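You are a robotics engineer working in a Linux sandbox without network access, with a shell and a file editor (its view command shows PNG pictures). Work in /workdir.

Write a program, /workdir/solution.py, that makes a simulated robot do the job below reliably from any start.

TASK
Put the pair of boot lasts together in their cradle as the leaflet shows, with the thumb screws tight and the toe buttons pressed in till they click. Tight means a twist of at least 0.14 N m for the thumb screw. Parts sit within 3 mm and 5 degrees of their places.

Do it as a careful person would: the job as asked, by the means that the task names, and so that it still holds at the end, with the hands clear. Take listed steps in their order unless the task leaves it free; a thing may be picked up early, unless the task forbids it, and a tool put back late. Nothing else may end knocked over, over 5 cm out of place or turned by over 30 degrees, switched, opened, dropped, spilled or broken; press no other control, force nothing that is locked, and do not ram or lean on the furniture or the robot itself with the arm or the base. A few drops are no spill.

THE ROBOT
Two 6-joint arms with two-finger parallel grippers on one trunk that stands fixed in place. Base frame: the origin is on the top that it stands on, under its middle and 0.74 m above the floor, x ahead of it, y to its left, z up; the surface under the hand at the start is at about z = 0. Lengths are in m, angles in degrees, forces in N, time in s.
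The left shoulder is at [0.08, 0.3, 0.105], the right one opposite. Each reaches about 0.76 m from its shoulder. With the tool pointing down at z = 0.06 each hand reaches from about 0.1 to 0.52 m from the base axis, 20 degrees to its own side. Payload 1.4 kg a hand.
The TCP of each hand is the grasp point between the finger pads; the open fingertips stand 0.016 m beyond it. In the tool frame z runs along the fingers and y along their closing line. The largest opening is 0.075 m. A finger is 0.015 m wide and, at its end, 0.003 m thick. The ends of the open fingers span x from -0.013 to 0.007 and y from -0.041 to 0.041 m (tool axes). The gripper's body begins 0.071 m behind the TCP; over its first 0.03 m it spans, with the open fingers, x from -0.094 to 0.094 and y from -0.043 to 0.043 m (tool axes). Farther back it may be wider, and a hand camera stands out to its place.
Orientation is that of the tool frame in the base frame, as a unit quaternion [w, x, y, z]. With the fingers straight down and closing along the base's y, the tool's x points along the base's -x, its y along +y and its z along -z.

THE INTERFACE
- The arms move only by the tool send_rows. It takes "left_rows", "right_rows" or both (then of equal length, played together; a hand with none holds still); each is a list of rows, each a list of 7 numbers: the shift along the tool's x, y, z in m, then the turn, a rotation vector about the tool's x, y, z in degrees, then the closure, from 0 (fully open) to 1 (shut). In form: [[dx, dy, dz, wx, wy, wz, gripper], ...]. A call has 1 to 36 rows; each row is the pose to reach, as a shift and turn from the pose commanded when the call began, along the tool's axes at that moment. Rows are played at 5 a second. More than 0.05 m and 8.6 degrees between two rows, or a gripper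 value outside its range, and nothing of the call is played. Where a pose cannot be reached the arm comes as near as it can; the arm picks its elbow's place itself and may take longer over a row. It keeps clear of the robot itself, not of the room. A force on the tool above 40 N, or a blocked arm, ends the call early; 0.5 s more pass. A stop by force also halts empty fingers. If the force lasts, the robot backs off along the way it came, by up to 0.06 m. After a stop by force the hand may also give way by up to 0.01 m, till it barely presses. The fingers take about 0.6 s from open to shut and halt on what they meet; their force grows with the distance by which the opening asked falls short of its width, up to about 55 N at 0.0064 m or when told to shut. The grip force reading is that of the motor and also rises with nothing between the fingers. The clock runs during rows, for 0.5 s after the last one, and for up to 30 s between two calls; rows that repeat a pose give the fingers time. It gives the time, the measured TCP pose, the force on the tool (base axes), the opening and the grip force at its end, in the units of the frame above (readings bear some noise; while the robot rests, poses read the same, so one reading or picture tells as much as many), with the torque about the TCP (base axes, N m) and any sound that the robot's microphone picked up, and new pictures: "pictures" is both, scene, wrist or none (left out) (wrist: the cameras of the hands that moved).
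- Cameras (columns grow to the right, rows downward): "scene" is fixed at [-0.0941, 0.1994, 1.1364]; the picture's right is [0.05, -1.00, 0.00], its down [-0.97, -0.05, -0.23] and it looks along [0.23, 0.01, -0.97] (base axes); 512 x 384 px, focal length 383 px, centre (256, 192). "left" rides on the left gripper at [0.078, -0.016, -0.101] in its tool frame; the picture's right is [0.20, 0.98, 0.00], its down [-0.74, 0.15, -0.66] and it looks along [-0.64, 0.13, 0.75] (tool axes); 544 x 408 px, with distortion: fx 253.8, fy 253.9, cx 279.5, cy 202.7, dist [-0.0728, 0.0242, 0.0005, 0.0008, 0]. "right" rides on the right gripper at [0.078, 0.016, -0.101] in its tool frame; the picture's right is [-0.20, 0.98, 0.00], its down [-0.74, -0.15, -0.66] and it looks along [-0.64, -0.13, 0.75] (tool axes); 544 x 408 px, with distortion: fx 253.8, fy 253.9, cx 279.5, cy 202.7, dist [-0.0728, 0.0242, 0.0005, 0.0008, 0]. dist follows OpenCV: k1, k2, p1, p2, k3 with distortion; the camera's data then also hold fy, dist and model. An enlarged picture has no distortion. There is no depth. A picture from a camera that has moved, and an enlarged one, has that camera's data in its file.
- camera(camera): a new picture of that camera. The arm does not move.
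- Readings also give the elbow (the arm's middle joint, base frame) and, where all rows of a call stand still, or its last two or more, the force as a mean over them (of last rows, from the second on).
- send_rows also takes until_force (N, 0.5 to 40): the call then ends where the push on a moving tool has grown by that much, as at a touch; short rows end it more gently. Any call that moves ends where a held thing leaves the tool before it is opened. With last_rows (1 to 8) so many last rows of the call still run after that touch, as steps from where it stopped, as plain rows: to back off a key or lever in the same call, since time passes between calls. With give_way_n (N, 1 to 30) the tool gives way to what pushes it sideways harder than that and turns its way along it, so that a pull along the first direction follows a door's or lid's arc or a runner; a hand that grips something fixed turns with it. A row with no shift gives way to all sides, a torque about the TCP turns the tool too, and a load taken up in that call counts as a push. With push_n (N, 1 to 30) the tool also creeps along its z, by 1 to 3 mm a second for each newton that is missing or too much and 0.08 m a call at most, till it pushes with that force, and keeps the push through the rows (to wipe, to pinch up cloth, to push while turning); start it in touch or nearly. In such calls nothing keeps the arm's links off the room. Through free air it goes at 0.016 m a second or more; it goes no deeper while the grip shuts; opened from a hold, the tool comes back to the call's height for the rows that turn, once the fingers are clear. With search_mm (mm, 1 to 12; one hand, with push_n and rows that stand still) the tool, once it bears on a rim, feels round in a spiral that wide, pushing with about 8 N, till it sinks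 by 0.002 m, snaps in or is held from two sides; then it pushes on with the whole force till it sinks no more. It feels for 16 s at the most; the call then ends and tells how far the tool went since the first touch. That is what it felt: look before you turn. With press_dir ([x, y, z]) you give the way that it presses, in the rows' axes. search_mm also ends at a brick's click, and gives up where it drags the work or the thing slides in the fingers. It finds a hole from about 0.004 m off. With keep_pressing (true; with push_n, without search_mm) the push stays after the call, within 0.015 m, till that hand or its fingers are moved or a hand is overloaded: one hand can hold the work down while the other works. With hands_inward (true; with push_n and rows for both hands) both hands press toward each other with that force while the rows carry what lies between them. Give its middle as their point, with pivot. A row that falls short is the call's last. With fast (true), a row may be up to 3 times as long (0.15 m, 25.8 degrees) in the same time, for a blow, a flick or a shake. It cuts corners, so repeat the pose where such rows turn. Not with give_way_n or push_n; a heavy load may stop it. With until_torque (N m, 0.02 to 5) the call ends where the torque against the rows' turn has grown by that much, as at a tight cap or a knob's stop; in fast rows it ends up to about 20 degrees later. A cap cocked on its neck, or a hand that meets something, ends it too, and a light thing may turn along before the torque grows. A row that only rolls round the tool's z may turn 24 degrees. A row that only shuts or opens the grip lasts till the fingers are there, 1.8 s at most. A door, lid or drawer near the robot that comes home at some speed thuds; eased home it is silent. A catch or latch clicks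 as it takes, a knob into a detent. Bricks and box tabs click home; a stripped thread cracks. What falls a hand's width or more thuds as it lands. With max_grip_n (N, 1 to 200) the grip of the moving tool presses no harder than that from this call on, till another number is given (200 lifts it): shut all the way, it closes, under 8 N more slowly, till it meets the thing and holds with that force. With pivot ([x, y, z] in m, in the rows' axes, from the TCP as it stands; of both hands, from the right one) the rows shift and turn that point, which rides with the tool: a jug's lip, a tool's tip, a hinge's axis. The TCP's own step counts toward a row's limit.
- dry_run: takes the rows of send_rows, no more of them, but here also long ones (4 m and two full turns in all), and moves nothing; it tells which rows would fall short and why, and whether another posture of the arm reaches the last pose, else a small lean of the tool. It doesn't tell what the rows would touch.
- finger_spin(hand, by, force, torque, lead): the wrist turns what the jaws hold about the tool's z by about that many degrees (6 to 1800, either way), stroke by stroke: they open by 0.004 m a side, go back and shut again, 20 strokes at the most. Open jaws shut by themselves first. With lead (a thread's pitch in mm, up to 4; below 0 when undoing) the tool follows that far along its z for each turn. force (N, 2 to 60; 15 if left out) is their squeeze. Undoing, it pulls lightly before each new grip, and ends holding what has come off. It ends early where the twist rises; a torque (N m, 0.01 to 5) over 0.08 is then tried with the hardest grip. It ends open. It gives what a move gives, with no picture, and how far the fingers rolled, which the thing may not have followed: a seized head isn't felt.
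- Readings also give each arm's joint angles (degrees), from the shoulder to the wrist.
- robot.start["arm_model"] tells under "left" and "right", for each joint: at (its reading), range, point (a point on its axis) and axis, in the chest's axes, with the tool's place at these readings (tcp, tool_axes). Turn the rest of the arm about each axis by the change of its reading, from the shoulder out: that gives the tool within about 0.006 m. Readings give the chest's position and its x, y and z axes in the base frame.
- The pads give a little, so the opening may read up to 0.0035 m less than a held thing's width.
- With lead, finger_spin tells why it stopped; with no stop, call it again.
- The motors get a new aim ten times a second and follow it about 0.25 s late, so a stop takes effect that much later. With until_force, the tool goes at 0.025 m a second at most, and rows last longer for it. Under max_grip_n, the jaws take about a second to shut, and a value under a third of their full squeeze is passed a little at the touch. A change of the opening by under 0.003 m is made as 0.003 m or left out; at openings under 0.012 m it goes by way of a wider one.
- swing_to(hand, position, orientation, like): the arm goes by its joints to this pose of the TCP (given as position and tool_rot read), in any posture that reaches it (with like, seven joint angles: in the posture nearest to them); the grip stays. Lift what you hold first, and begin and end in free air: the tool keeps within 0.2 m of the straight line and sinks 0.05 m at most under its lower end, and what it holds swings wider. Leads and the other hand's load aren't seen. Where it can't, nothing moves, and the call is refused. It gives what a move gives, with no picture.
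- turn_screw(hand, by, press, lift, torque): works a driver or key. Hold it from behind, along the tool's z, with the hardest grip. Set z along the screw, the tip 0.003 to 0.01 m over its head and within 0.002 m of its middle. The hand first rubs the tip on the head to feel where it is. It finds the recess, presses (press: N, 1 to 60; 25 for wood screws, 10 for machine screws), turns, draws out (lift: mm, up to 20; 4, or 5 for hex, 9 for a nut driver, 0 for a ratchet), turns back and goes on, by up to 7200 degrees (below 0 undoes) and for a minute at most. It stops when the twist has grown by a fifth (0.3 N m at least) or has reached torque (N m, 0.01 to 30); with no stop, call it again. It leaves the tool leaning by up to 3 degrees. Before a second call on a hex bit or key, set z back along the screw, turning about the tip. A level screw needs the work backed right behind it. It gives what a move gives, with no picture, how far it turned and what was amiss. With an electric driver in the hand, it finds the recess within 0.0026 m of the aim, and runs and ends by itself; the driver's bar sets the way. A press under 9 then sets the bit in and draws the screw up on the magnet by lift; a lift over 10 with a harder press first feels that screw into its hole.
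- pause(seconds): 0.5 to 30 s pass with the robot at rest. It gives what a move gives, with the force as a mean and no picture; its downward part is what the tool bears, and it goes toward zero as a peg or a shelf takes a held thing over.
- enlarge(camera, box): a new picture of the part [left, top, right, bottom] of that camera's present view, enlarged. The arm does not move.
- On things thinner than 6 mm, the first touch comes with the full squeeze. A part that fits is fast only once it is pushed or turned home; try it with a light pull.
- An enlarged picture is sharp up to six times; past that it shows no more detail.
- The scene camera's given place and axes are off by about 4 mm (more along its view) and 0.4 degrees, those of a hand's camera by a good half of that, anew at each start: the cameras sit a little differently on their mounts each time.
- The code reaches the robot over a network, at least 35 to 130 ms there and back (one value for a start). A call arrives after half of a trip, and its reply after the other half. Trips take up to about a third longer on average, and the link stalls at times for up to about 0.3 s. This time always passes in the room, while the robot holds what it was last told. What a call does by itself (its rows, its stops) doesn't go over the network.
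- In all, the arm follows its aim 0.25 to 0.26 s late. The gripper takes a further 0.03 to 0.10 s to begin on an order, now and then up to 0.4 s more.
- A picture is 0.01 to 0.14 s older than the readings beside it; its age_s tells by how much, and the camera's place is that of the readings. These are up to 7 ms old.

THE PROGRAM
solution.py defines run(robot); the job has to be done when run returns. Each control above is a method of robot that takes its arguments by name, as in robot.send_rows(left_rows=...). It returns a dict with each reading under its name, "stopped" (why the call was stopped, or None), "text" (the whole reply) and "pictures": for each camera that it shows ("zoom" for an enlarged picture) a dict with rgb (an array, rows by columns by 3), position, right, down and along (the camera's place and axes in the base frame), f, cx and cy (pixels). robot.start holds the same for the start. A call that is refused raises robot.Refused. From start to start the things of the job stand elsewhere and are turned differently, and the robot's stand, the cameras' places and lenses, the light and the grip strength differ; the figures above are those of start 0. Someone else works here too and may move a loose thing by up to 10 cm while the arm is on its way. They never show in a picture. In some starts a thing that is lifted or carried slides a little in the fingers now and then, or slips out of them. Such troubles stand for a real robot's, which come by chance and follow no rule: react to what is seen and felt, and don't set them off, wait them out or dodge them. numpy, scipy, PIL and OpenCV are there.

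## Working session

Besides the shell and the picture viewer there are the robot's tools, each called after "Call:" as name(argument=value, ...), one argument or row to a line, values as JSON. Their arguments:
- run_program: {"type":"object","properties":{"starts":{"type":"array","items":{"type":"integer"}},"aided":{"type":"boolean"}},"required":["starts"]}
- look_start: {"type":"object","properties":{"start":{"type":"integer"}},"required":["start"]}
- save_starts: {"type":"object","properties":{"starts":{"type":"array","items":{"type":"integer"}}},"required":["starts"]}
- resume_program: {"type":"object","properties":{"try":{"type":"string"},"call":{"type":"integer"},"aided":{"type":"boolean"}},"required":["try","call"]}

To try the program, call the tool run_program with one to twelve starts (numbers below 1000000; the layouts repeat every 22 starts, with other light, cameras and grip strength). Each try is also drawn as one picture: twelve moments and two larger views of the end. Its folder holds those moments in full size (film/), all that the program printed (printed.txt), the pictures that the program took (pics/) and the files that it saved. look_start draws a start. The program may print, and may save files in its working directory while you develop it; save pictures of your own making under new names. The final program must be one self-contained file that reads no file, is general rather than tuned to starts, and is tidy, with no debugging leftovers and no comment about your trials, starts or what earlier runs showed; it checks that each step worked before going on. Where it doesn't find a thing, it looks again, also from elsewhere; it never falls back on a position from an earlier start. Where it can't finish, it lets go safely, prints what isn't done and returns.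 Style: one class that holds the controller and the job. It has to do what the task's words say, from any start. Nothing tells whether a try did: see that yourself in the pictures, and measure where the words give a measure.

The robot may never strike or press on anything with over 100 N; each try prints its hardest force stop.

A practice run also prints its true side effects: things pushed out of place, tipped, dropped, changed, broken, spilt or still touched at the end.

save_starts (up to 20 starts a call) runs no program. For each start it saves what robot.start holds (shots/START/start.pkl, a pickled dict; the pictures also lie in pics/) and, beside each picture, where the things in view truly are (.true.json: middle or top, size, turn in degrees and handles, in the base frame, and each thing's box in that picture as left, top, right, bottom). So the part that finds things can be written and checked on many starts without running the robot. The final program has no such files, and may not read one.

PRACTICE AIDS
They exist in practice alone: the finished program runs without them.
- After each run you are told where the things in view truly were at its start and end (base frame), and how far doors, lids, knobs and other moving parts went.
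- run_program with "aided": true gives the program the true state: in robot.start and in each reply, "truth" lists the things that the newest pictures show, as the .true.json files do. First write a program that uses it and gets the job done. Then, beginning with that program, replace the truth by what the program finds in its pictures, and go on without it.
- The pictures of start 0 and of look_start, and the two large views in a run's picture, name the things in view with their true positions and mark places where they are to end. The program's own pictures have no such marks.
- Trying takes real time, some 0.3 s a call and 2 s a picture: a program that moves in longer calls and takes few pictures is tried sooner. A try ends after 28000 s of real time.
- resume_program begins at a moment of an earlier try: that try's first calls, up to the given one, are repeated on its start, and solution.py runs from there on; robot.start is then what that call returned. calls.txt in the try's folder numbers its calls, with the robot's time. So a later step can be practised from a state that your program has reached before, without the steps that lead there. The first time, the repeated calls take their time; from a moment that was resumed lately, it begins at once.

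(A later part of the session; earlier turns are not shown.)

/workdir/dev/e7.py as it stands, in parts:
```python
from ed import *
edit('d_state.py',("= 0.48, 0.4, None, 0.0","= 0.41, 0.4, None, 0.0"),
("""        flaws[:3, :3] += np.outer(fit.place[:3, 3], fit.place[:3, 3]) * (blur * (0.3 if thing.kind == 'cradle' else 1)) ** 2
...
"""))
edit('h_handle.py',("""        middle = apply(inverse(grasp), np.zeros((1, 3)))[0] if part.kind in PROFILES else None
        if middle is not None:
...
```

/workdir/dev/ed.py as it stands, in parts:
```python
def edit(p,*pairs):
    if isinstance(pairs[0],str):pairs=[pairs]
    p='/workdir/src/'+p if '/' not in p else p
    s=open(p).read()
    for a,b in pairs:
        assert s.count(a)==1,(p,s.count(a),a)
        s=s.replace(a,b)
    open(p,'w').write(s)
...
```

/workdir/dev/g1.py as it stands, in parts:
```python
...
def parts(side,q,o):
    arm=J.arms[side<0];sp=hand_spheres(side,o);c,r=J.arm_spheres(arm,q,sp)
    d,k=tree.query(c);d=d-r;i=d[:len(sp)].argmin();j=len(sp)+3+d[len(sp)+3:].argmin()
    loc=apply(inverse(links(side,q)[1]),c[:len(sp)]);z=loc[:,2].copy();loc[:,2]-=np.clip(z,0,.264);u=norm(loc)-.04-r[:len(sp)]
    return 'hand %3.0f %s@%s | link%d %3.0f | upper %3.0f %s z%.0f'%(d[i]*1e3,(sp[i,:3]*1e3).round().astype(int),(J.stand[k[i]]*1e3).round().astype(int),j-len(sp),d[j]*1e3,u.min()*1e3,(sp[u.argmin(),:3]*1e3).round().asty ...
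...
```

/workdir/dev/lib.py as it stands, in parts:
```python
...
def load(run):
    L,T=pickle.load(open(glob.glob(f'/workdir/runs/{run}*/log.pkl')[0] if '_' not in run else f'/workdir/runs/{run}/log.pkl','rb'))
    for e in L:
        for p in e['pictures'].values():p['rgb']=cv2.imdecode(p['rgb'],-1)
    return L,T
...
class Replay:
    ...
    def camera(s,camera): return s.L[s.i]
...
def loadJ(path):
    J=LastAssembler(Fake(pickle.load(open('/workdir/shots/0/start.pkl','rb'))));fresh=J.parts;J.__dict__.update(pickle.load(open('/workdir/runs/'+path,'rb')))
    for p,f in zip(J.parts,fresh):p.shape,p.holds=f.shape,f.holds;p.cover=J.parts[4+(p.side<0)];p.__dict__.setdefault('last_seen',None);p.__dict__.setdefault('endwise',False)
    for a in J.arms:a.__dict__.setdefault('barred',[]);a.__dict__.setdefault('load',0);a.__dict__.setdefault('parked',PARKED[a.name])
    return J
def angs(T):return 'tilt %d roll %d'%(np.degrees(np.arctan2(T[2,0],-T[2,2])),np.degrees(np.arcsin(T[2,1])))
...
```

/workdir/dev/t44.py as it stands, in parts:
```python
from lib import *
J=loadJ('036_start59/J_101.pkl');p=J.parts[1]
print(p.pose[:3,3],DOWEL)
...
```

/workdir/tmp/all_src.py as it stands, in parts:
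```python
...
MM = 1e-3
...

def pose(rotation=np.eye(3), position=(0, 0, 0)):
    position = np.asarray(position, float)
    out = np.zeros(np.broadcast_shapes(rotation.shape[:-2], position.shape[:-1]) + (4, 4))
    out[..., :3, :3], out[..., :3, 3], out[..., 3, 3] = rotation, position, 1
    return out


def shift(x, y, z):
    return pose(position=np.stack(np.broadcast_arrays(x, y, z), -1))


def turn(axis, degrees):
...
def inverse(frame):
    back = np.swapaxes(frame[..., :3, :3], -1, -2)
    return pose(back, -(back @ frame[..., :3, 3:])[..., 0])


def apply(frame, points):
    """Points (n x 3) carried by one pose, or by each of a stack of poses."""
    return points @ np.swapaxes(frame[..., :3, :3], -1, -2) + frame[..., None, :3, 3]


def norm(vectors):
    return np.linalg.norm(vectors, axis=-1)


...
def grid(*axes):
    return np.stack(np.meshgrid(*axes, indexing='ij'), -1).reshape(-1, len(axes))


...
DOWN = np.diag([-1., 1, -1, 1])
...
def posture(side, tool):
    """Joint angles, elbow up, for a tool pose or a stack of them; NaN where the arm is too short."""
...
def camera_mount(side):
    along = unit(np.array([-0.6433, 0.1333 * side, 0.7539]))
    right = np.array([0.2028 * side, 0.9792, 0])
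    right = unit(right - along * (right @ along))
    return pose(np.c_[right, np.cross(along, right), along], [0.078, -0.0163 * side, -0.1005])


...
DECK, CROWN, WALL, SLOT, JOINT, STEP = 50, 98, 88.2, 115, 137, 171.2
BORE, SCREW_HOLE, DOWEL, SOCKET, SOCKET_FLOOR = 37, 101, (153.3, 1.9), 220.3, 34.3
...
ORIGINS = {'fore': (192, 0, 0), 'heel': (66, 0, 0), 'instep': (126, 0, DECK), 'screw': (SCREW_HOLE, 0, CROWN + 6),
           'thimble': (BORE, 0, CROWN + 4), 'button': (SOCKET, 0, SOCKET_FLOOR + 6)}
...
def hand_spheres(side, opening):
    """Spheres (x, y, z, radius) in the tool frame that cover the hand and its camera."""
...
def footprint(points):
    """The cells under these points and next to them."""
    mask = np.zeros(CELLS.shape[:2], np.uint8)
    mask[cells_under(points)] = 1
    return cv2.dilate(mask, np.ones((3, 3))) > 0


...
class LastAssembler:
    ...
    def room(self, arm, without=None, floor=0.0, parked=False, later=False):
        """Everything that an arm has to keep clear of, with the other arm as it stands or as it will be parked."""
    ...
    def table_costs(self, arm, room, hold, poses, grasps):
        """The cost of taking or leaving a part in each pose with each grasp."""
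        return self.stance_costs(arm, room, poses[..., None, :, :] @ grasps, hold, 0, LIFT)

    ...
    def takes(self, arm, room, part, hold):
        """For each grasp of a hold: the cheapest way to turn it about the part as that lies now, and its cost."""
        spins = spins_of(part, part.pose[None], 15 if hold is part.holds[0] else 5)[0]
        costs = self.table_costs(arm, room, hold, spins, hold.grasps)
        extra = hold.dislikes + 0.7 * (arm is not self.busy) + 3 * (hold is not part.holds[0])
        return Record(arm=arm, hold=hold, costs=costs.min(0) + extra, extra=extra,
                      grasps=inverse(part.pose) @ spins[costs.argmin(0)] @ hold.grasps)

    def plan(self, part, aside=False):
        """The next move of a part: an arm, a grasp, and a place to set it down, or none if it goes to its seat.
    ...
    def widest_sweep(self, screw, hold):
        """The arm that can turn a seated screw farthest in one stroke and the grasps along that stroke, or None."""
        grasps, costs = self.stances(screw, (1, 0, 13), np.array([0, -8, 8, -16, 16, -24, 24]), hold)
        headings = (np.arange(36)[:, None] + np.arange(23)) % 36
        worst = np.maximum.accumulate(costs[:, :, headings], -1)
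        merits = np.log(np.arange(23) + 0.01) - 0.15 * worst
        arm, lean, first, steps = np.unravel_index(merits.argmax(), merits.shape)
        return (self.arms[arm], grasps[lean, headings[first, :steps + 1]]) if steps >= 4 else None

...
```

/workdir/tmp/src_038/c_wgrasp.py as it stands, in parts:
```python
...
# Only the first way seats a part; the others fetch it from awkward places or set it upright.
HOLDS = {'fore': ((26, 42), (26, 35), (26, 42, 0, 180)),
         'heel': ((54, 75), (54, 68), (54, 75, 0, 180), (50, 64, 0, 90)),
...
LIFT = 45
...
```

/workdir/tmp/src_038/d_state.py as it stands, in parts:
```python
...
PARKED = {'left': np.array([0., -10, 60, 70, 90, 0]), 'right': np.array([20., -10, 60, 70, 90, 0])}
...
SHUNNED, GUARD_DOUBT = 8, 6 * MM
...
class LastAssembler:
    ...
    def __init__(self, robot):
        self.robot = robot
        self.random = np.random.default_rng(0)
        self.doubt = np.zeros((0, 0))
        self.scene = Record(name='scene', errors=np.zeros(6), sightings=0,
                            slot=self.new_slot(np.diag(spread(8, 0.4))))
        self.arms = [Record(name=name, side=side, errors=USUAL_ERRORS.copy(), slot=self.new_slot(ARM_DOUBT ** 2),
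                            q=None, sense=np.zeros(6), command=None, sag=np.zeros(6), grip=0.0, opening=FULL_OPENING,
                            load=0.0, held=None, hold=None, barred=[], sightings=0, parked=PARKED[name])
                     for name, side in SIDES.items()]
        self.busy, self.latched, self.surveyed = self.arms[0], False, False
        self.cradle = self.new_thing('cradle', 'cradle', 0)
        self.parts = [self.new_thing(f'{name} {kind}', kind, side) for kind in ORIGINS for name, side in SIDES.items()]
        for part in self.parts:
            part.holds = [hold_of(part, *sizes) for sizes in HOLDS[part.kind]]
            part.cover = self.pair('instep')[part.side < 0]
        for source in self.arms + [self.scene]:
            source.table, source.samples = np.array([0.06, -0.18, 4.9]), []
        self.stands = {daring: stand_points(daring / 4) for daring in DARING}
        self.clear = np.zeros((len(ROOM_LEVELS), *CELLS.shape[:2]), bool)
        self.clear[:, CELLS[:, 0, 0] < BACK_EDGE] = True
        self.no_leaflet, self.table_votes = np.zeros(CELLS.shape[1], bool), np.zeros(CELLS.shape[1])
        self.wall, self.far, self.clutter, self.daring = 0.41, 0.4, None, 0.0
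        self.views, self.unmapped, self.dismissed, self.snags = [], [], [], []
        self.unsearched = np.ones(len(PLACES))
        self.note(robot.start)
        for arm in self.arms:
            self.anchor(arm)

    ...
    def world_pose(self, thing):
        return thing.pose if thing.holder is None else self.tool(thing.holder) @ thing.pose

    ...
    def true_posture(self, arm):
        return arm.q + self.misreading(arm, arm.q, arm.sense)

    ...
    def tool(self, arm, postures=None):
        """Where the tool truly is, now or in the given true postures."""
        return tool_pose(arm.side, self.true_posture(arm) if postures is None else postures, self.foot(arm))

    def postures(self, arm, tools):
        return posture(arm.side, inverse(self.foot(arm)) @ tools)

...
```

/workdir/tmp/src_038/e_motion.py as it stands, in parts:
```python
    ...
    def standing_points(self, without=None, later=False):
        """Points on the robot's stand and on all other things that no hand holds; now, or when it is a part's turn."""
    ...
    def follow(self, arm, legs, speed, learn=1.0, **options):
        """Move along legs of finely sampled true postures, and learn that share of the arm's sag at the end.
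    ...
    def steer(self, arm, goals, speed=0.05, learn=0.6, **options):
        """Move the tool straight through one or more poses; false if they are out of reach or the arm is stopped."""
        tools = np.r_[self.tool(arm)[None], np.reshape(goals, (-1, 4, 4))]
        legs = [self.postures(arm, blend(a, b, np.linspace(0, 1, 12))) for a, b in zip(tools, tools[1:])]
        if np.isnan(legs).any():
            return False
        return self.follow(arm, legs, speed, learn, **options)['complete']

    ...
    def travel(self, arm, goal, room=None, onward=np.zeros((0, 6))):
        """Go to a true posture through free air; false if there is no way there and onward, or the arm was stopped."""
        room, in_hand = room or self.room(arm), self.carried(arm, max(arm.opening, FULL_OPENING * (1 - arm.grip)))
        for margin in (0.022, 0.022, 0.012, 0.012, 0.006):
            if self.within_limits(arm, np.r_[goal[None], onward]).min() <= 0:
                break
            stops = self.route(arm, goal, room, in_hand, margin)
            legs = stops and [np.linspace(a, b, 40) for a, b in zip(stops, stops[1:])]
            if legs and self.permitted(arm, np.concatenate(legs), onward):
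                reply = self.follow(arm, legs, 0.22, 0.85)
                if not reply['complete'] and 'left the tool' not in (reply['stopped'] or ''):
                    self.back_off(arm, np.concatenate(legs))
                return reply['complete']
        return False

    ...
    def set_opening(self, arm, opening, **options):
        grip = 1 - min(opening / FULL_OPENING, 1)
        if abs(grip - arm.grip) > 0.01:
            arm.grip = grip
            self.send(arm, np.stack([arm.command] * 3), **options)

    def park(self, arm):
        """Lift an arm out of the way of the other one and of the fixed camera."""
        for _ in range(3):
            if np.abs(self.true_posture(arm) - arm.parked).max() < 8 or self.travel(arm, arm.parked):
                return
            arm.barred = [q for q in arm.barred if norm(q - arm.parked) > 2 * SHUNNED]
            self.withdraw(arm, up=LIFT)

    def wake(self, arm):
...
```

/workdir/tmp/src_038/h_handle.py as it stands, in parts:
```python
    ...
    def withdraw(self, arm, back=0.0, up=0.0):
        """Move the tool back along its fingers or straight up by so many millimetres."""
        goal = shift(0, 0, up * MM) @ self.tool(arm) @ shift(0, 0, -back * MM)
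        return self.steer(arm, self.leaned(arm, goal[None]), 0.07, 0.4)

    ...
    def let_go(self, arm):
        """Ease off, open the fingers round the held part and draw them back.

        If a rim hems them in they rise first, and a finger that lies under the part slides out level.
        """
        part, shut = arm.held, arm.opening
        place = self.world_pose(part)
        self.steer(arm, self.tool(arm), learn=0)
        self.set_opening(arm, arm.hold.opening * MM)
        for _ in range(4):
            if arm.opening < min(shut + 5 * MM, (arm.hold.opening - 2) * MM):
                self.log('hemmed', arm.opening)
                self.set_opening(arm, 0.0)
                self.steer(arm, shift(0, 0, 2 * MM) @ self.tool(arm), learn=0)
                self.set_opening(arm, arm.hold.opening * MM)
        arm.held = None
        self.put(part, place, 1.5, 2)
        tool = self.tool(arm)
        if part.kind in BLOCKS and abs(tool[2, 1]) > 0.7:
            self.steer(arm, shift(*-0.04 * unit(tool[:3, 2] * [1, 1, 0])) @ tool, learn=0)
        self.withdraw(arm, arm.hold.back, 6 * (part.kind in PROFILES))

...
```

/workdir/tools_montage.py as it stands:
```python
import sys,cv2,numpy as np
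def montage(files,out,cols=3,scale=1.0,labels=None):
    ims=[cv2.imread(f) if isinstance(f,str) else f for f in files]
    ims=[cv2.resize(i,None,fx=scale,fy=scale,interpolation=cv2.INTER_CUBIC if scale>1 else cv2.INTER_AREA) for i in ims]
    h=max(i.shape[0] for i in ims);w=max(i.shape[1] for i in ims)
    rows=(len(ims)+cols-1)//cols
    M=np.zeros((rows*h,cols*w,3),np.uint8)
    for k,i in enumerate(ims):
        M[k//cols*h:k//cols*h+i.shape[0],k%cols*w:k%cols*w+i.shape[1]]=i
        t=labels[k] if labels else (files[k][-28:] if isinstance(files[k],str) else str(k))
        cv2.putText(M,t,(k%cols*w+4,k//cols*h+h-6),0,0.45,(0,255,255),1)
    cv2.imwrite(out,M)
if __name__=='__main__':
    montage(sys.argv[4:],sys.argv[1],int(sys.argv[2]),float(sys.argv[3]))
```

View /workdir/tmp/m.png

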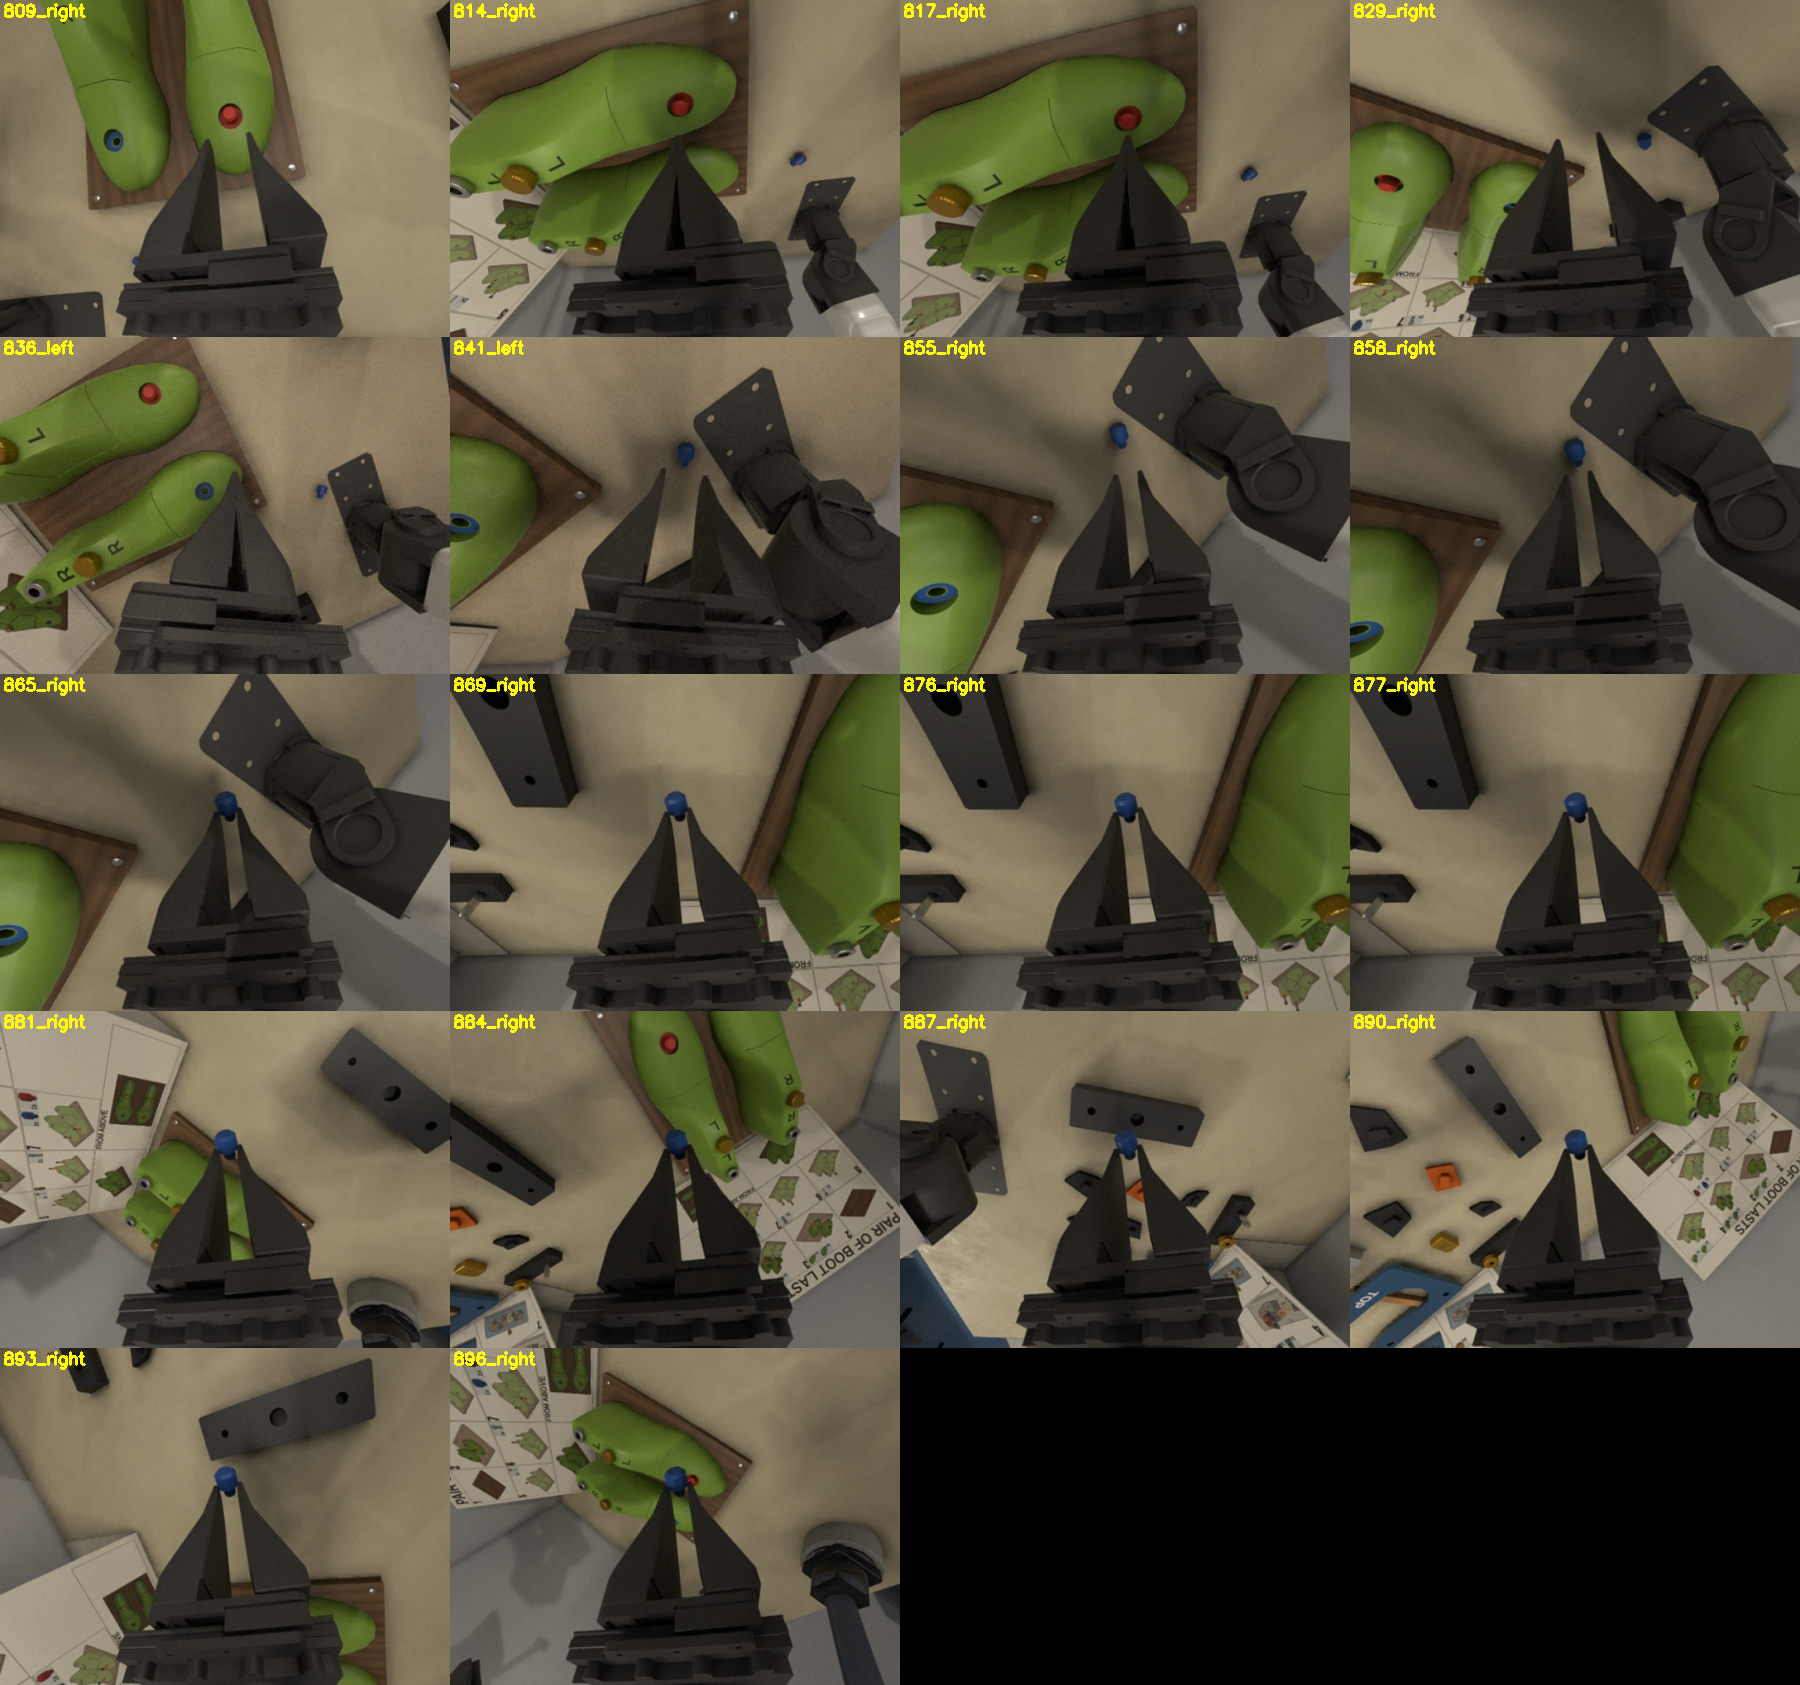

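```bash
cd /workdir/dev; export OMP_NUM_THREADS=1 OPENBLAS_NUM_THREADS=1; sed -n 1012,1026p ../runs/040_start127/calls.txt; for n in 1076 1079 1082 1093 1096; do cat ../runs/040_start127/pics/${n}_right.json | cut -c1-200; echo; done; cat > t45.py <<'EOF'
from lib import *
import json
for n in (1076,1079,1082,1093):
    j=json.load(open(f'/workdir/runs/040_start127/pics/{n}_right.json'));C=pose(np.array([j['right'],j['down'],j['along']]).T,j['position']);T=C@inverse(camera_mount(-1));print(n,T[:3,3],posture(-1,T))
J=loadJ('036_start59/J_101.pkl');p=J.parts[1]
P=p.shape.points;c=(P.min(0)+P.max(0))/2
old=shift(.04,.477,.031)@turn(Z,72)@shift(*-c);new=shift(.022,.478,.031)@turn(Z,91)@shift(*-c)
p.pose=p.pose@inverse(old)@new
J.clear|=footprint(apply(p.pose,P));J.daring=0;J.clutter=None
arm=J.arms[0];room=J.room(arm,without=p,parked=True)
G=grid(np.arange(0,360,7.5),np.arange(-30,31,7.5),(-15,-7.5,0,7.5,15))
base=shift(*np.subtract((DOWEL[0],DOWEL[1]*p.side,DECK+5),ORIGINS['fore'])*MM)
for opening in (42,35,20,14):
    gr=np.array([base@turn(Z,h)@turn(X,r)@DOWN@turn(Y,t)@shift(-1.5*MM,0,-12.5*MM) for h,t,r in G])
    spheres=hand_spheres(0,opening*MM)
    centres=apply(gr[:,None]@shift(0,0,np.arange(0,-0.05,-0.01)),spheres[:,:3])
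    gaps=cKDTree(P).query(centres)[0]-spheres[:,3]
    clear=(gaps-0.06*norm(spheres[:,:3]-[0,0,0.016]).clip(0,0.05)).min((1,2))>0
    h=Record(opening=opening,back=55)
    costs=J.table_costs(arm,room,h,p.pose[None],gr)[0]
    ok=np.isfinite(costs)
    print(opening,'clear',clear.sum(),'headings',sorted(set(G[clear&(G[:,2]==0)&(G[:,1]==0),0])),'feasible',ok.sum(),'both',(ok&clear).sum())
    print('  ',[(tuple(G[i]),round(costs[i],1)) for i in np.argsort(costs+1e3*~clear)[:10]])
print('any',[(tuple(G[i]),round(costs[i],1)) for i in np.argsort(costs)[:20]])
EOF
python3 t45.py 2>&1 | sed 's/np.float64//g' | cut -c1-700
```

```text
1012 1718.1 s camera
1013 1718.7 s dry_run
1014 1721.3 s send_rows
1015 1721.4 s camera
1016 1721.8 s dry_run
1017 1725.8 s send_rows
1018 1749.5 s send_rows
1019 1754.6 s send_rows
1020 1755.4 s swing_to
1021 1760.7 s send_rows
1022 1761.5 s swing_to
1023 1761.8 s dry_run
1024 1765.2 s send_rows
1025 1765.3 s camera
1026 1765.9 s dry_run
{"position": [0.2413, -0.4325, 0.2943], "right": [0.838, -0.5172, 0.1739], "down": [-0.4928, -0.5803, 0.6485], "along": [-0.2346, -0.6291, -0.7412], "f": 253.8, "cx": 279.5, "cy": 202.7, "fy": 253.9, 

{"position": [0.3125, -0.0924, 0.3943], "right": [0.9063, -0.0238, 0.4219], "down": [-0.1756, -0.9293, 0.3249], "along": [0.3843, -0.3686, -0.8464], "f": 253.8, "cx": 279.5, "cy": 202.7, "fy": 253.9, 

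{"position": [0.2947, 0.1456, 0.3244], "right": [0.8484, 0.5126, 0.1321], "down": [0.5045, -0.8585, 0.0915], "along": [0.1602, -0.011, -0.987], "f": 253.8, "cx": 279.5, "cy": 202.7, "fy": 253.9, "dist

{"position": [0.2868, -0.0922, 0.2813], "right": [0.8418, 0.2492, 0.4788], "down": [0.0605, -0.9251, 0.3751], "along": [0.5363, -0.2868, -0.7938], "f": 253.8, "cx": 279.5, "cy": 202.7, "fy": 253.9, "d

{"position": [0.2563, -0.1662, 0.3477], "right": [0.9115, -0.4036, 0.0793], "down": [-0.4091, -0.8696, 0.2766], "along": [-0.0426, -0.2845, -0.9578], "f": 253.8, "cx": 279.5, "cy": 202.7, "fy": 253.9,

1076 [ 0.214 -0.51   0.195] [-64.067  -2.798  91.54   82.714  84.754  46.319]
1079 [ 0.363 -0.134  0.284] [15.678 -5.215 82.513 73.295 77.832 94.198]
1082 [0.312 0.149 0.197] [46.55  41.723 44.564 75.888 57.649 96.466]
1093 [ 0.355 -0.123  0.177] [ 16.241  -8.178 109.557  50.076  74.1    78.07 ]
42 clear 15 headings [(0.0), (7.5), (157.5), (165.0), (172.5), (180.0), (187.5), (195.0), (202.5), (352.5)] feasible 1076 both 0
   [(((52.5), (-15.0), (-7.5)), (0.2)), (((45.0), (-15.0), (-7.5)), (0.2)), (((60.0), (-7.5), (-15.0)), (0.2)), (((67.5), (-7.5), (-15.0)), (0.2)), (((60.0), (-15.0), (-7.5)), (0.2)), (((45.0), (-15.0), (0.0)), (0.2)), (((52.5), (-7.5), (-7.5)), (0.2)), (((52.5), (-7.5), (-15.0)), (0.2)), (((45.0), (-7.5), (-7.5)), (0.2)), (((60.0), (-7.5), (-7.5)), (0.3))]
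35 clear 28 headings [(0.0), (150.0), (157.5), (165.0), (172.5), (180.0), (187.5), (195.0), (202.5), (210.0)] feasible 1080 both 0
   [(((52.5), (-15.0), (-7.5)), (0.2)), (((45.0), (-15.0), (-7.5)), (0.2)), (((60.0), (-7.5), (-15.0)), (0.2)), (((67.5), (-7.5), (-15.0)), (0.2)), (((60.0), (-15.0), (-7.5)), (0.2)), (((45.0), (-15.0), (0.0)), (0.2)), (((52.5), (-7.5), (-7.5)), (0.2)), (((52.5), (-7.5), (-15.0)), (0.2)), (((45.0), (-7.5), (-7.5)), (0.2)), (((60.0), (-7.5), (-7.5)), (0.3))]
20 clear 124 headings [(97.5), (105.0), (112.5), (120.0), (127.5), (135.0), (142.5), (150.0), (157.5), (165.0), (172.5), (180.0), (187.5), (195.0), (202.5), (210.0), (217.5), (225.0), (232.5), (240.0), (247.5), (255.0), (262.5), (270.0)] feasible 1088 both 48
   [(((330.0), (-15.0), (0.0)), (0.3)), (((330.0), (-7.5), (0.0)), (0.4)), (((337.5), (-7.5), (0.0)), (0.4)), (((330.0), (-22.5), (0.0)), (0.4)), (((337.5), (-15.0), (0.0)), (0.4)), (((90.0), (-7.5), (0.0)), (0.5)), (((270.0), (0.0), (0.0)), (0.5)), (((112.5), (-7.5), (0.0)), (0.5)), (((97.5), (0.0), (0.0)), (0.5)), (((277.5), (-7.5), (0.0)), (0.5))]
14 clear 315 headings [(82.5), (90.0), (97.5), (105.0), (112.5), (120.0), (127.5), (135.0), (142.5), (150.0), (157.5), (165.0), (172.5), (180.0), (187.5), (195.0), (202.5), (210.0), (217.5), (225.0), (232.5), (240.0), (247.5), (255.0), (262.5), (270.0), (277.5)] feasible 1090 both 132
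   [(((45.0), (-15.0), (0.0)), (0.2)), (((45.0), (-7.5), (-7.5)), (0.2)), (((67.5), (-7.5), (-7.5)), (0.3)), (((322.5), (-7.5), (7.5)), (0.3)), (((52.5), (-15.0), (0.0)), (0.3)), (((37.5), (-7.5), (0.0)), (0.3)), (((75.0), (-7.5), (-7.5)), (0.3)), (((45.0), (-7.5), (0.0)), (0.3)), (((75.0), (-15.0), (-7.5)), (0.3)), (((330.0), (-15.0), (0.0)), (0.3))]
any [(((52.5), (-15.0), (-7.5)), (0.2)), (((45.0), (-15.0), (-7.5)), (0.2)), (((60.0), (-7.5), (-15.0)), (0.2)), (((67.5), (-7.5), (-15.0)), (0.2)), (((60.0), (-15.0), (-7.5)), (0.2)), (((45.0), (-15.0), (0.0)), (0.2)), (((52.5), (-7.5), (-7.5)), (0.2)), (((52.5), (-7.5), (-15.0)), (0.2)), (((45.0), (-7.5), (-7.5)), (0.2)), (((60.0), (-7.5), (-7.5)), (0.3)), (((322.5), (-15.0), (7.5)), (0.3)), (((67.5), (-15.0), (-7.5)), (0.3)), (((315.0), (-7.5), (15.0)), (0.3)), (((67.5), (-7.5), (-7.5)), (0.3)), (((330.0), (-15.0), (7.5)), (0.3)), (((322.5), (-7.5), (7.5)), (0.3)), (((52.5), (-15.0), (0.0)), (0.3)), (((75.0), (-7.5), (-15.0)), (0.3)), (((322.5), (-7.5), (15.0)), (0.3)), (((37.5), (-7.5), 
```

```bash
cd /workdir/dev; export OMP_NUM_THREADS=1 OPENBLAS_NUM_THREADS=1; sed -n 928,946p ../runs/040_start127/calls.txt | tr '\n' ';'; echo;  sed -n 975,982p ../runs/040_start127/calls.txt | tr '\n' ';'; echo; sed -n 1057,1068p ../runs/040_start127/calls.txt | tr '\n' ';'; echo; cat > t46.py <<'EOF'
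from lib import *
import json
for n,s in ((955,1),(991,-1),(994,-1),(999,1),(1002,1),(1009,-1)):
    j=json.load(open(f'/workdir/runs/040_start127/pics/{n}_{"left" if s>0 else "right"}.json'));C=pose(np.array([j['right'],j['down'],j['along']]).T,j['position']);T=C@inverse(camera_mount(s));print(n,s,T[:3,3],T[:3,2],posture(s,T))
EOF
python3 t46.py; python3 - <<'EOF'
import cv2,glob,numpy as np
fs=sorted(glob.glob('/workdir/runs/040_start127/film/*.png'))[-3:]+['/workdir/runs/040_start127/pics/%s.png'%n for n in ('999_left','1002_left','1093_right')];print(fs)
t=[cv2.resize(cv2.imread(f),(600,450)) for f in fs]
cv2.imwrite('/workdir/tmp/m.png',np.vstack([np.hstack(t[:3]),np.hstack(t[3:])]))
EOF
```

```text
928 1509.2 s send_rows;929 1509.3 s camera;930 1509.5 s dry_run;931 1514.3 s send_rows;932 1514.8 s dry_run;933 1518.1 s send_rows;934 1518.1 s camera;935 1522.6 s dry_run;936 1527.8 s send_rows;937 1527.8 s camera;938 1559.6 s send_rows;939 1572.3 s send_rows;940 1582.8 s send_rows;941 1583.2 s dry_run;942 1586.8 s send_rows;943 1586.9 s camera;944 1587.4 s dry_run;945 1590.4 s send_rows;946 1590.5 s camera;
975 1643.5 s send_rows;976 1643.5 s camera;977 1651.9 s send_rows;978 1657.8 s send_rows;979 1663.5 s send_rows;980 1664.2 s dry_run;981 1670.8 s send_rows;982 1670.9 s camera;
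1057 1821.0 s send_rows;1058 1821.0 s camera;1059 1821.3 s dry_run;1060 1828.1 s send_rows;1061 1860.2 s send_rows;1062 1862.0 s dry_run;1063 1866.8 s send_rows;1064 1867.2 s dry_run;1065 1870.3 s send_rows;1066 1870.4 s camera;1067 1871.0 s dry_run;1068 1874.4 s send_rows;
955 1 [-0.071  0.379  0.128] [-0.099  0.722 -0.685] [147.816 -21.663 142.082  83.305  48.399  52.451]
991 -1 [ 0.248 -0.509  0.178] [-0.033 -0.266 -0.963] [-33.832   1.59   93.245  78.053 103.842 -42.994]
994 -1 [ 0.403 -0.457  0.13 ] [ 0.019 -0.351 -0.936] [-22.933  12.612  89.252  68.767 108.398  99.243]
999 1 [0.164 0.376 0.146] [ 0.021  0.286 -0.958] [-30.998 -32.874 121.93   81.181 103.559  40.063]
1002 1 [0.005 0.423 0.143] [ 0.017  0.199 -0.98 ] [-142.108  -34.025  125.693   81.987   80.393   54.499]
1009 -1 [ 0.323 -0.166  0.202] [ 0.153  0.442 -0.884] [ 6.023 -4.067 98.445 72.965 64.914 61.936]
['/workdir/runs/040_start127/film/09_1285s.png', '/workdir/runs/040_start127/film/10_1587s.png', '/workdir/runs/040_start127/film/11_1951s.png', '/workdir/runs/040_start127/pics/999_left.png', '/workdir/runs/040_start127/pics/1002_left.png', '/workdir/runs/040_start127/pics/1093_right.png']
```

View /workdir/tmp/m.png

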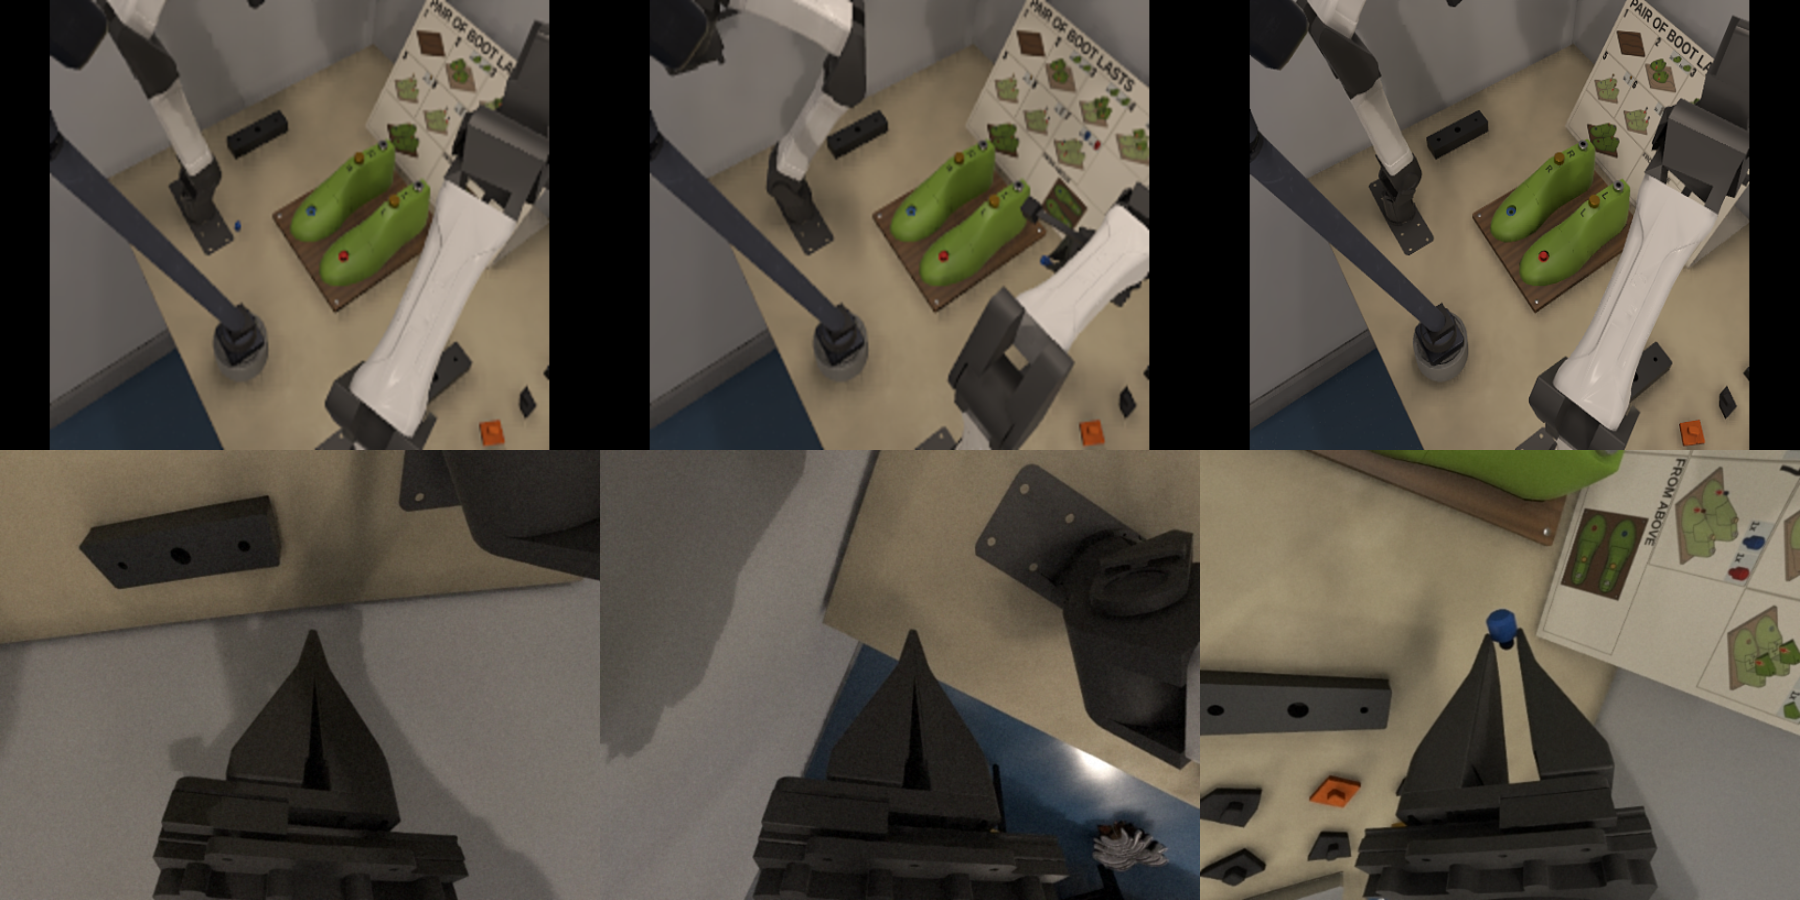

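```bash
cd /workdir/dev; cat > e.py <<'EOF'
from ed import *
edit('c_wgrasp.py',("'fore': ((26, 42), (26, 35), (26, 42, 0, 180)),","'fore': ((26, 42), (26, 35), (26, 42, 0, 180), (6, 19)),"))
edit('h_handle.py',
('''        place = self.world_pose(part)
        self.steer(arm, self.tool(arm), learn=0)
        self.set_opening(arm, arm.hold.opening * MM)
        for _ in range(4):
            if arm.opening < min(shut + 5 * MM, (arm.hold.opening - 2) * MM):
''','''        place, wide = self.world_pose(part), max(arm.hold.opening * MM, shut + 7 * MM)
        self.steer(arm, self.tool(arm), learn=0)
        self.set_opening(arm, wide)
        for _ in range(4):
            if arm.opening < shut + 5 * MM:
'''),
('''                self.steer(arm, shift(0, 0, 2 * MM) @ self.tool(arm), learn=0)
                self.set_opening(arm, arm.hold.opening * MM)
''','''                self.steer(arm, shift(0, 0, 2 * MM) @ self.tool(arm), learn=0)
                self.set_opening(arm, wide)
'''))
edit('d_state.py',("load=0.0, held=None, hold=None, barred=[], sightings=0, parked=PARKED[name])","load=0.0, held=None, hold=None, barred=[], ways=[], sightings=0, parked=PARKED[name])"))
edit('e_motion.py',
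('''                reply = self.follow(arm, legs, 0.22, 0.85)
''','''                reply = self.follow(arm, legs, 0.22, 0.85)
                arm.ways = arm.ways[-5:] + [stops[:-1]]
'''),
('''        """Lift an arm out of the way of the other one and of the fixed camera."""
        for _ in range(3):
            if np.abs(self.true_posture(arm) - arm.parked).max() < 8 or self.travel(arm, arm.parked):
                return
            arm.barred = [q for q in arm.barred if norm(q - arm.parked) > 2 * SHUNNED]
            self.withdraw(arm, up=LIFT)
''','''        """Lift an arm out of the way of the other one and the fixed camera, if need be by going back as it came."""
        ways = list(arm.ways)
        for _ in range(6):
            if np.abs(self.true_posture(arm) - arm.parked).max() < 8 or self.travel(arm, arm.parked):
                return
            arm.barred = [q for q in arm.barred if norm(q - arm.parked) > 2 * SHUNNED]
            if ways and all(self.travel(arm, stop) for stop in ways[-1][::-1]):
                ways.pop()
            elif self.tool(arm)[2, 3] < 0.2:
                self.withdraw(arm, up=LIFT)
'''))
EOF
python3 e.py; sed -i "s/a.__dict__.setdefault('load',0);/a.__dict__.setdefault('load',0);a.__dict__.setdefault('ways',[]);/" lib.py rec.py
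export OMP_NUM_THREADS=1 OPENBLAS_NUM_THREADS=1; cat > t47.py <<'EOF'
from lib import *
J=loadJ('036_start59/J_101.pkl');p=J.parts[1];print([len(h.grasps) for h in p.holds])
P=p.shape.points;c=(P.min(0)+P.max(0))/2
old=shift(.04,.477,.031)@turn(Z,72)@shift(*-c);new=shift(.022,.478,.031)@turn(Z,91)@shift(*-c)
est=p.pose.copy();J.daring=0
for name,place in (('old',est),('new',est@inverse(old)@new)):
    p.pose=place;J.clear|=footprint(apply(p.pose,P));J.clutter=None
    t=time.time();m=J.plan(p,False);print(name,m and (m.arm.name,m.cost,m.hold.opening,m.leaving is not None,angs(p.pose@m.grasp),J.postures(m.arm,(p.pose@m.grasp)[None]).round()),time.time()-t)
rng=np.random.default_rng(0);n=0;bad=[0,0];J.clear[:]=True;J.clutter=None
tree=cKDTree(J.standing_points(p))
while n<80:
    place=shift(rng.uniform(0,.2),rng.uniform(.08,.58),0)@turn(Z,rng.uniform(0,360));p.pose=place
    if tree.query(apply(place,P))[0].min()<.006:continue
    n+=1;costs=np.array([[J.takes(a,room,p,h).costs.min() for h in p.holds] for a in J.arms for room in [J.room(a,without=p,parked=True)]]).min(0)
    bad[0]+=np.isinf(costs[:3].min());bad[1]+=np.isinf(costs.min())
    if np.isinf(costs[:3].min()):print(place[:2,3],round(np.degrees(np.arctan2(place[1,0],place[0,0]))),costs)
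print(n,bad)
EOF
timeout 280 python3 t47.py
```

```text
[48, 52, 95, 33]
old ('left', np.float64(9.815433337214019), 42, True, 'tilt 0 roll 0', array([[-96., -19., 133.,  67.,  91., -24.]])) 1.5968875885009766
new ('left', np.float64(12.131449320797692), 19, True, 'tilt -14 roll 0', array([[-106.,  -34.,  139.,   64.,   80.,  -45.]])) 1.3608722686767578
80 [np.int64(0), np.int64(0)]
```

```bash
cd /workdir/dev; cat mock.py | head -70; cat t13.py; ls ../runs/*_start17/J_*.pkl ../runs/*_start39/J_*.pkl ../runs/*_start19/J_*.pkl ../runs/*_start41/J_*.pkl 2>/dev/null | tail -30
```

```text
"kinematic stand-in for the robot, to shake out coding errors"
from lib import *
class Mock:
    class Refused(Exception):pass
    def __init__(s,n):
        s.start=pickle.load(open(f'/workdir/shots/{n}/start.pkl','rb'));s.st=dict(s.start);s.n=0;s.rows=0
        s.T={h:tool_pose(sd,np.delete(s.st[h+'_joint angles'],2)) for h,sd in SIDES.items()}
        import json;s.st['truth']=s.start['truth']=json.load(open(f'/workdir/shots/{n}/pics/000_scene.true.json'))['things']
    def rep(s,p={}):
        for h,sd in SIDES.items():s.st[h+'_joint angles']=np.insert(posture(sd,s.T[h]),2,0).tolist()
        return {**s.st,'stopped':None,'text':'','pictures':p}
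    def swing_to(s,hand,position,orientation,like):
        s.T[hand]=tool_pose(SIDES[hand],np.delete(like,2));return s.rep()
    def send_rows(s,**kw):
        for h in SIDES:
            if h+'_rows' in kw:
                r=np.array(kw[h+'_rows']);P=from_twist(np.c_[r[:,:3],r[:,3:6]*DEGREE]);d=to_twist(inverse(np.r_[np.eye(4)[None],P[:-1]])@P)
                assert len(r)<=36 and norm(d[:,:3]).max()<.05 and norm(d[:,3:]).max()<8.6*DEGREE,(norm(d[:,:3]).max(),norm(d[:,3:]).max()/DEGREE)
                s.T[h]=s.T[h]@P[-1];s.rows+=len(r);s.st[h+'_opening']=.075*(1-r[-1,6])
        return s.rep()
    def pic(s,c):
        p=dict(s.start['pictures'][c])
        if c!='scene':C=s.T[c]@camera_mount(SIDES[c]);p.update(position=C[:3,3],right=C[:3,0],down=C[:3,1],along=C[:3,2])
        return p
    def camera(s,camera):return {'text':'','pictures':{camera:s.pic(camera)}}
    def enlarge(s,camera,box):return {'text':'','pictures':{'zoom':s.pic(camera)}}
from mock import *
class M(Mock):
    k=0
    def dry_run(s,**kw):
        r=np.array(list(kw.values())[0]);assert len(r)<=36;return {'text':'every row is in reach'}
    def send_rows(s,**kw):
        r=Mock.send_rows(s,**kw);s.n+=1
        for h in SIDES:
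            if h+'_rows' in kw and kw[h+'_rows'][-1][6]==1:r[h+'_opening']=s.st[h+'_opening']=.02
        if 'until_torque' in kw:
            s.k+=1
            if s.k>4:r['stopped']='torque'
        if 'push_n' in kw:r['heard']='snap'
        return r
J=loadJ(sys.argv[1]);J.wall=.79;J.latched=False;R=J.robot=M(0)
for a in J.arms:
    R.T[a.name]=a.command;a.barred=[]
exec(open('rec.py').read().split('def fmt')[1].split('def attach')[0].join(['def fmt','']))
J.log=lambda *a:a[0]!='~' and print(R.n,R.rows,*map(fmt,a))
J.inspect=lambda *a,**k:True
J.check_button=lambda a,b,*k:(J.put(b,J.seat(b),1,3),setattr(b,"seated",True))
for i in eval(sys.argv[2]):
    t=time.time();J.complete(J.parts[i]);print(J.parts[i].name,J.parts[i].done,time.time()-t)
../runs/033_start17/J_311.pkl
../runs/033_start17/J_346.pkl
../runs/033_start17/J_473.pkl
../runs/033_start17/J_607.pkl
../runs/033_start17/J_645.pkl
../runs/033_start17/J_684.pkl
../runs/034_start17/J_113.pkl
../runs/034_start17/J_155.pkl
../runs/034_start17/J_187.pkl
../runs/034_start17/J_219.pkl
../runs/034_start17/J_252.pkl
../runs/034_start17/J_375.pkl
../runs/034_start17/J_516.pkl
../runs/034_start17/J_553.pkl
../runs/034_start17/J_591.pkl
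../runs/034_start17/J_675.pkl
../runs/034_start17/J_747.pkl
../runs/034_start17/J_86.pkl
../runs/034_start41/J_169.pkl
../runs/034_start41/J_211.pkl
../runs/034_start41/J_247.pkl
../runs/034_start41/J_290.pkl
../runs/034_start41/J_328.pkl
../runs/034_start41/J_363.pkl
../runs/034_start41/J_515.pkl
../runs/034_start41/J_645.pkl
../runs/034_start41/J_711.pkl
../runs/034_start41/J_745.pkl
../runs/034_start41/J_820.pkl
../runs/034_start41/J_887.pkl
```

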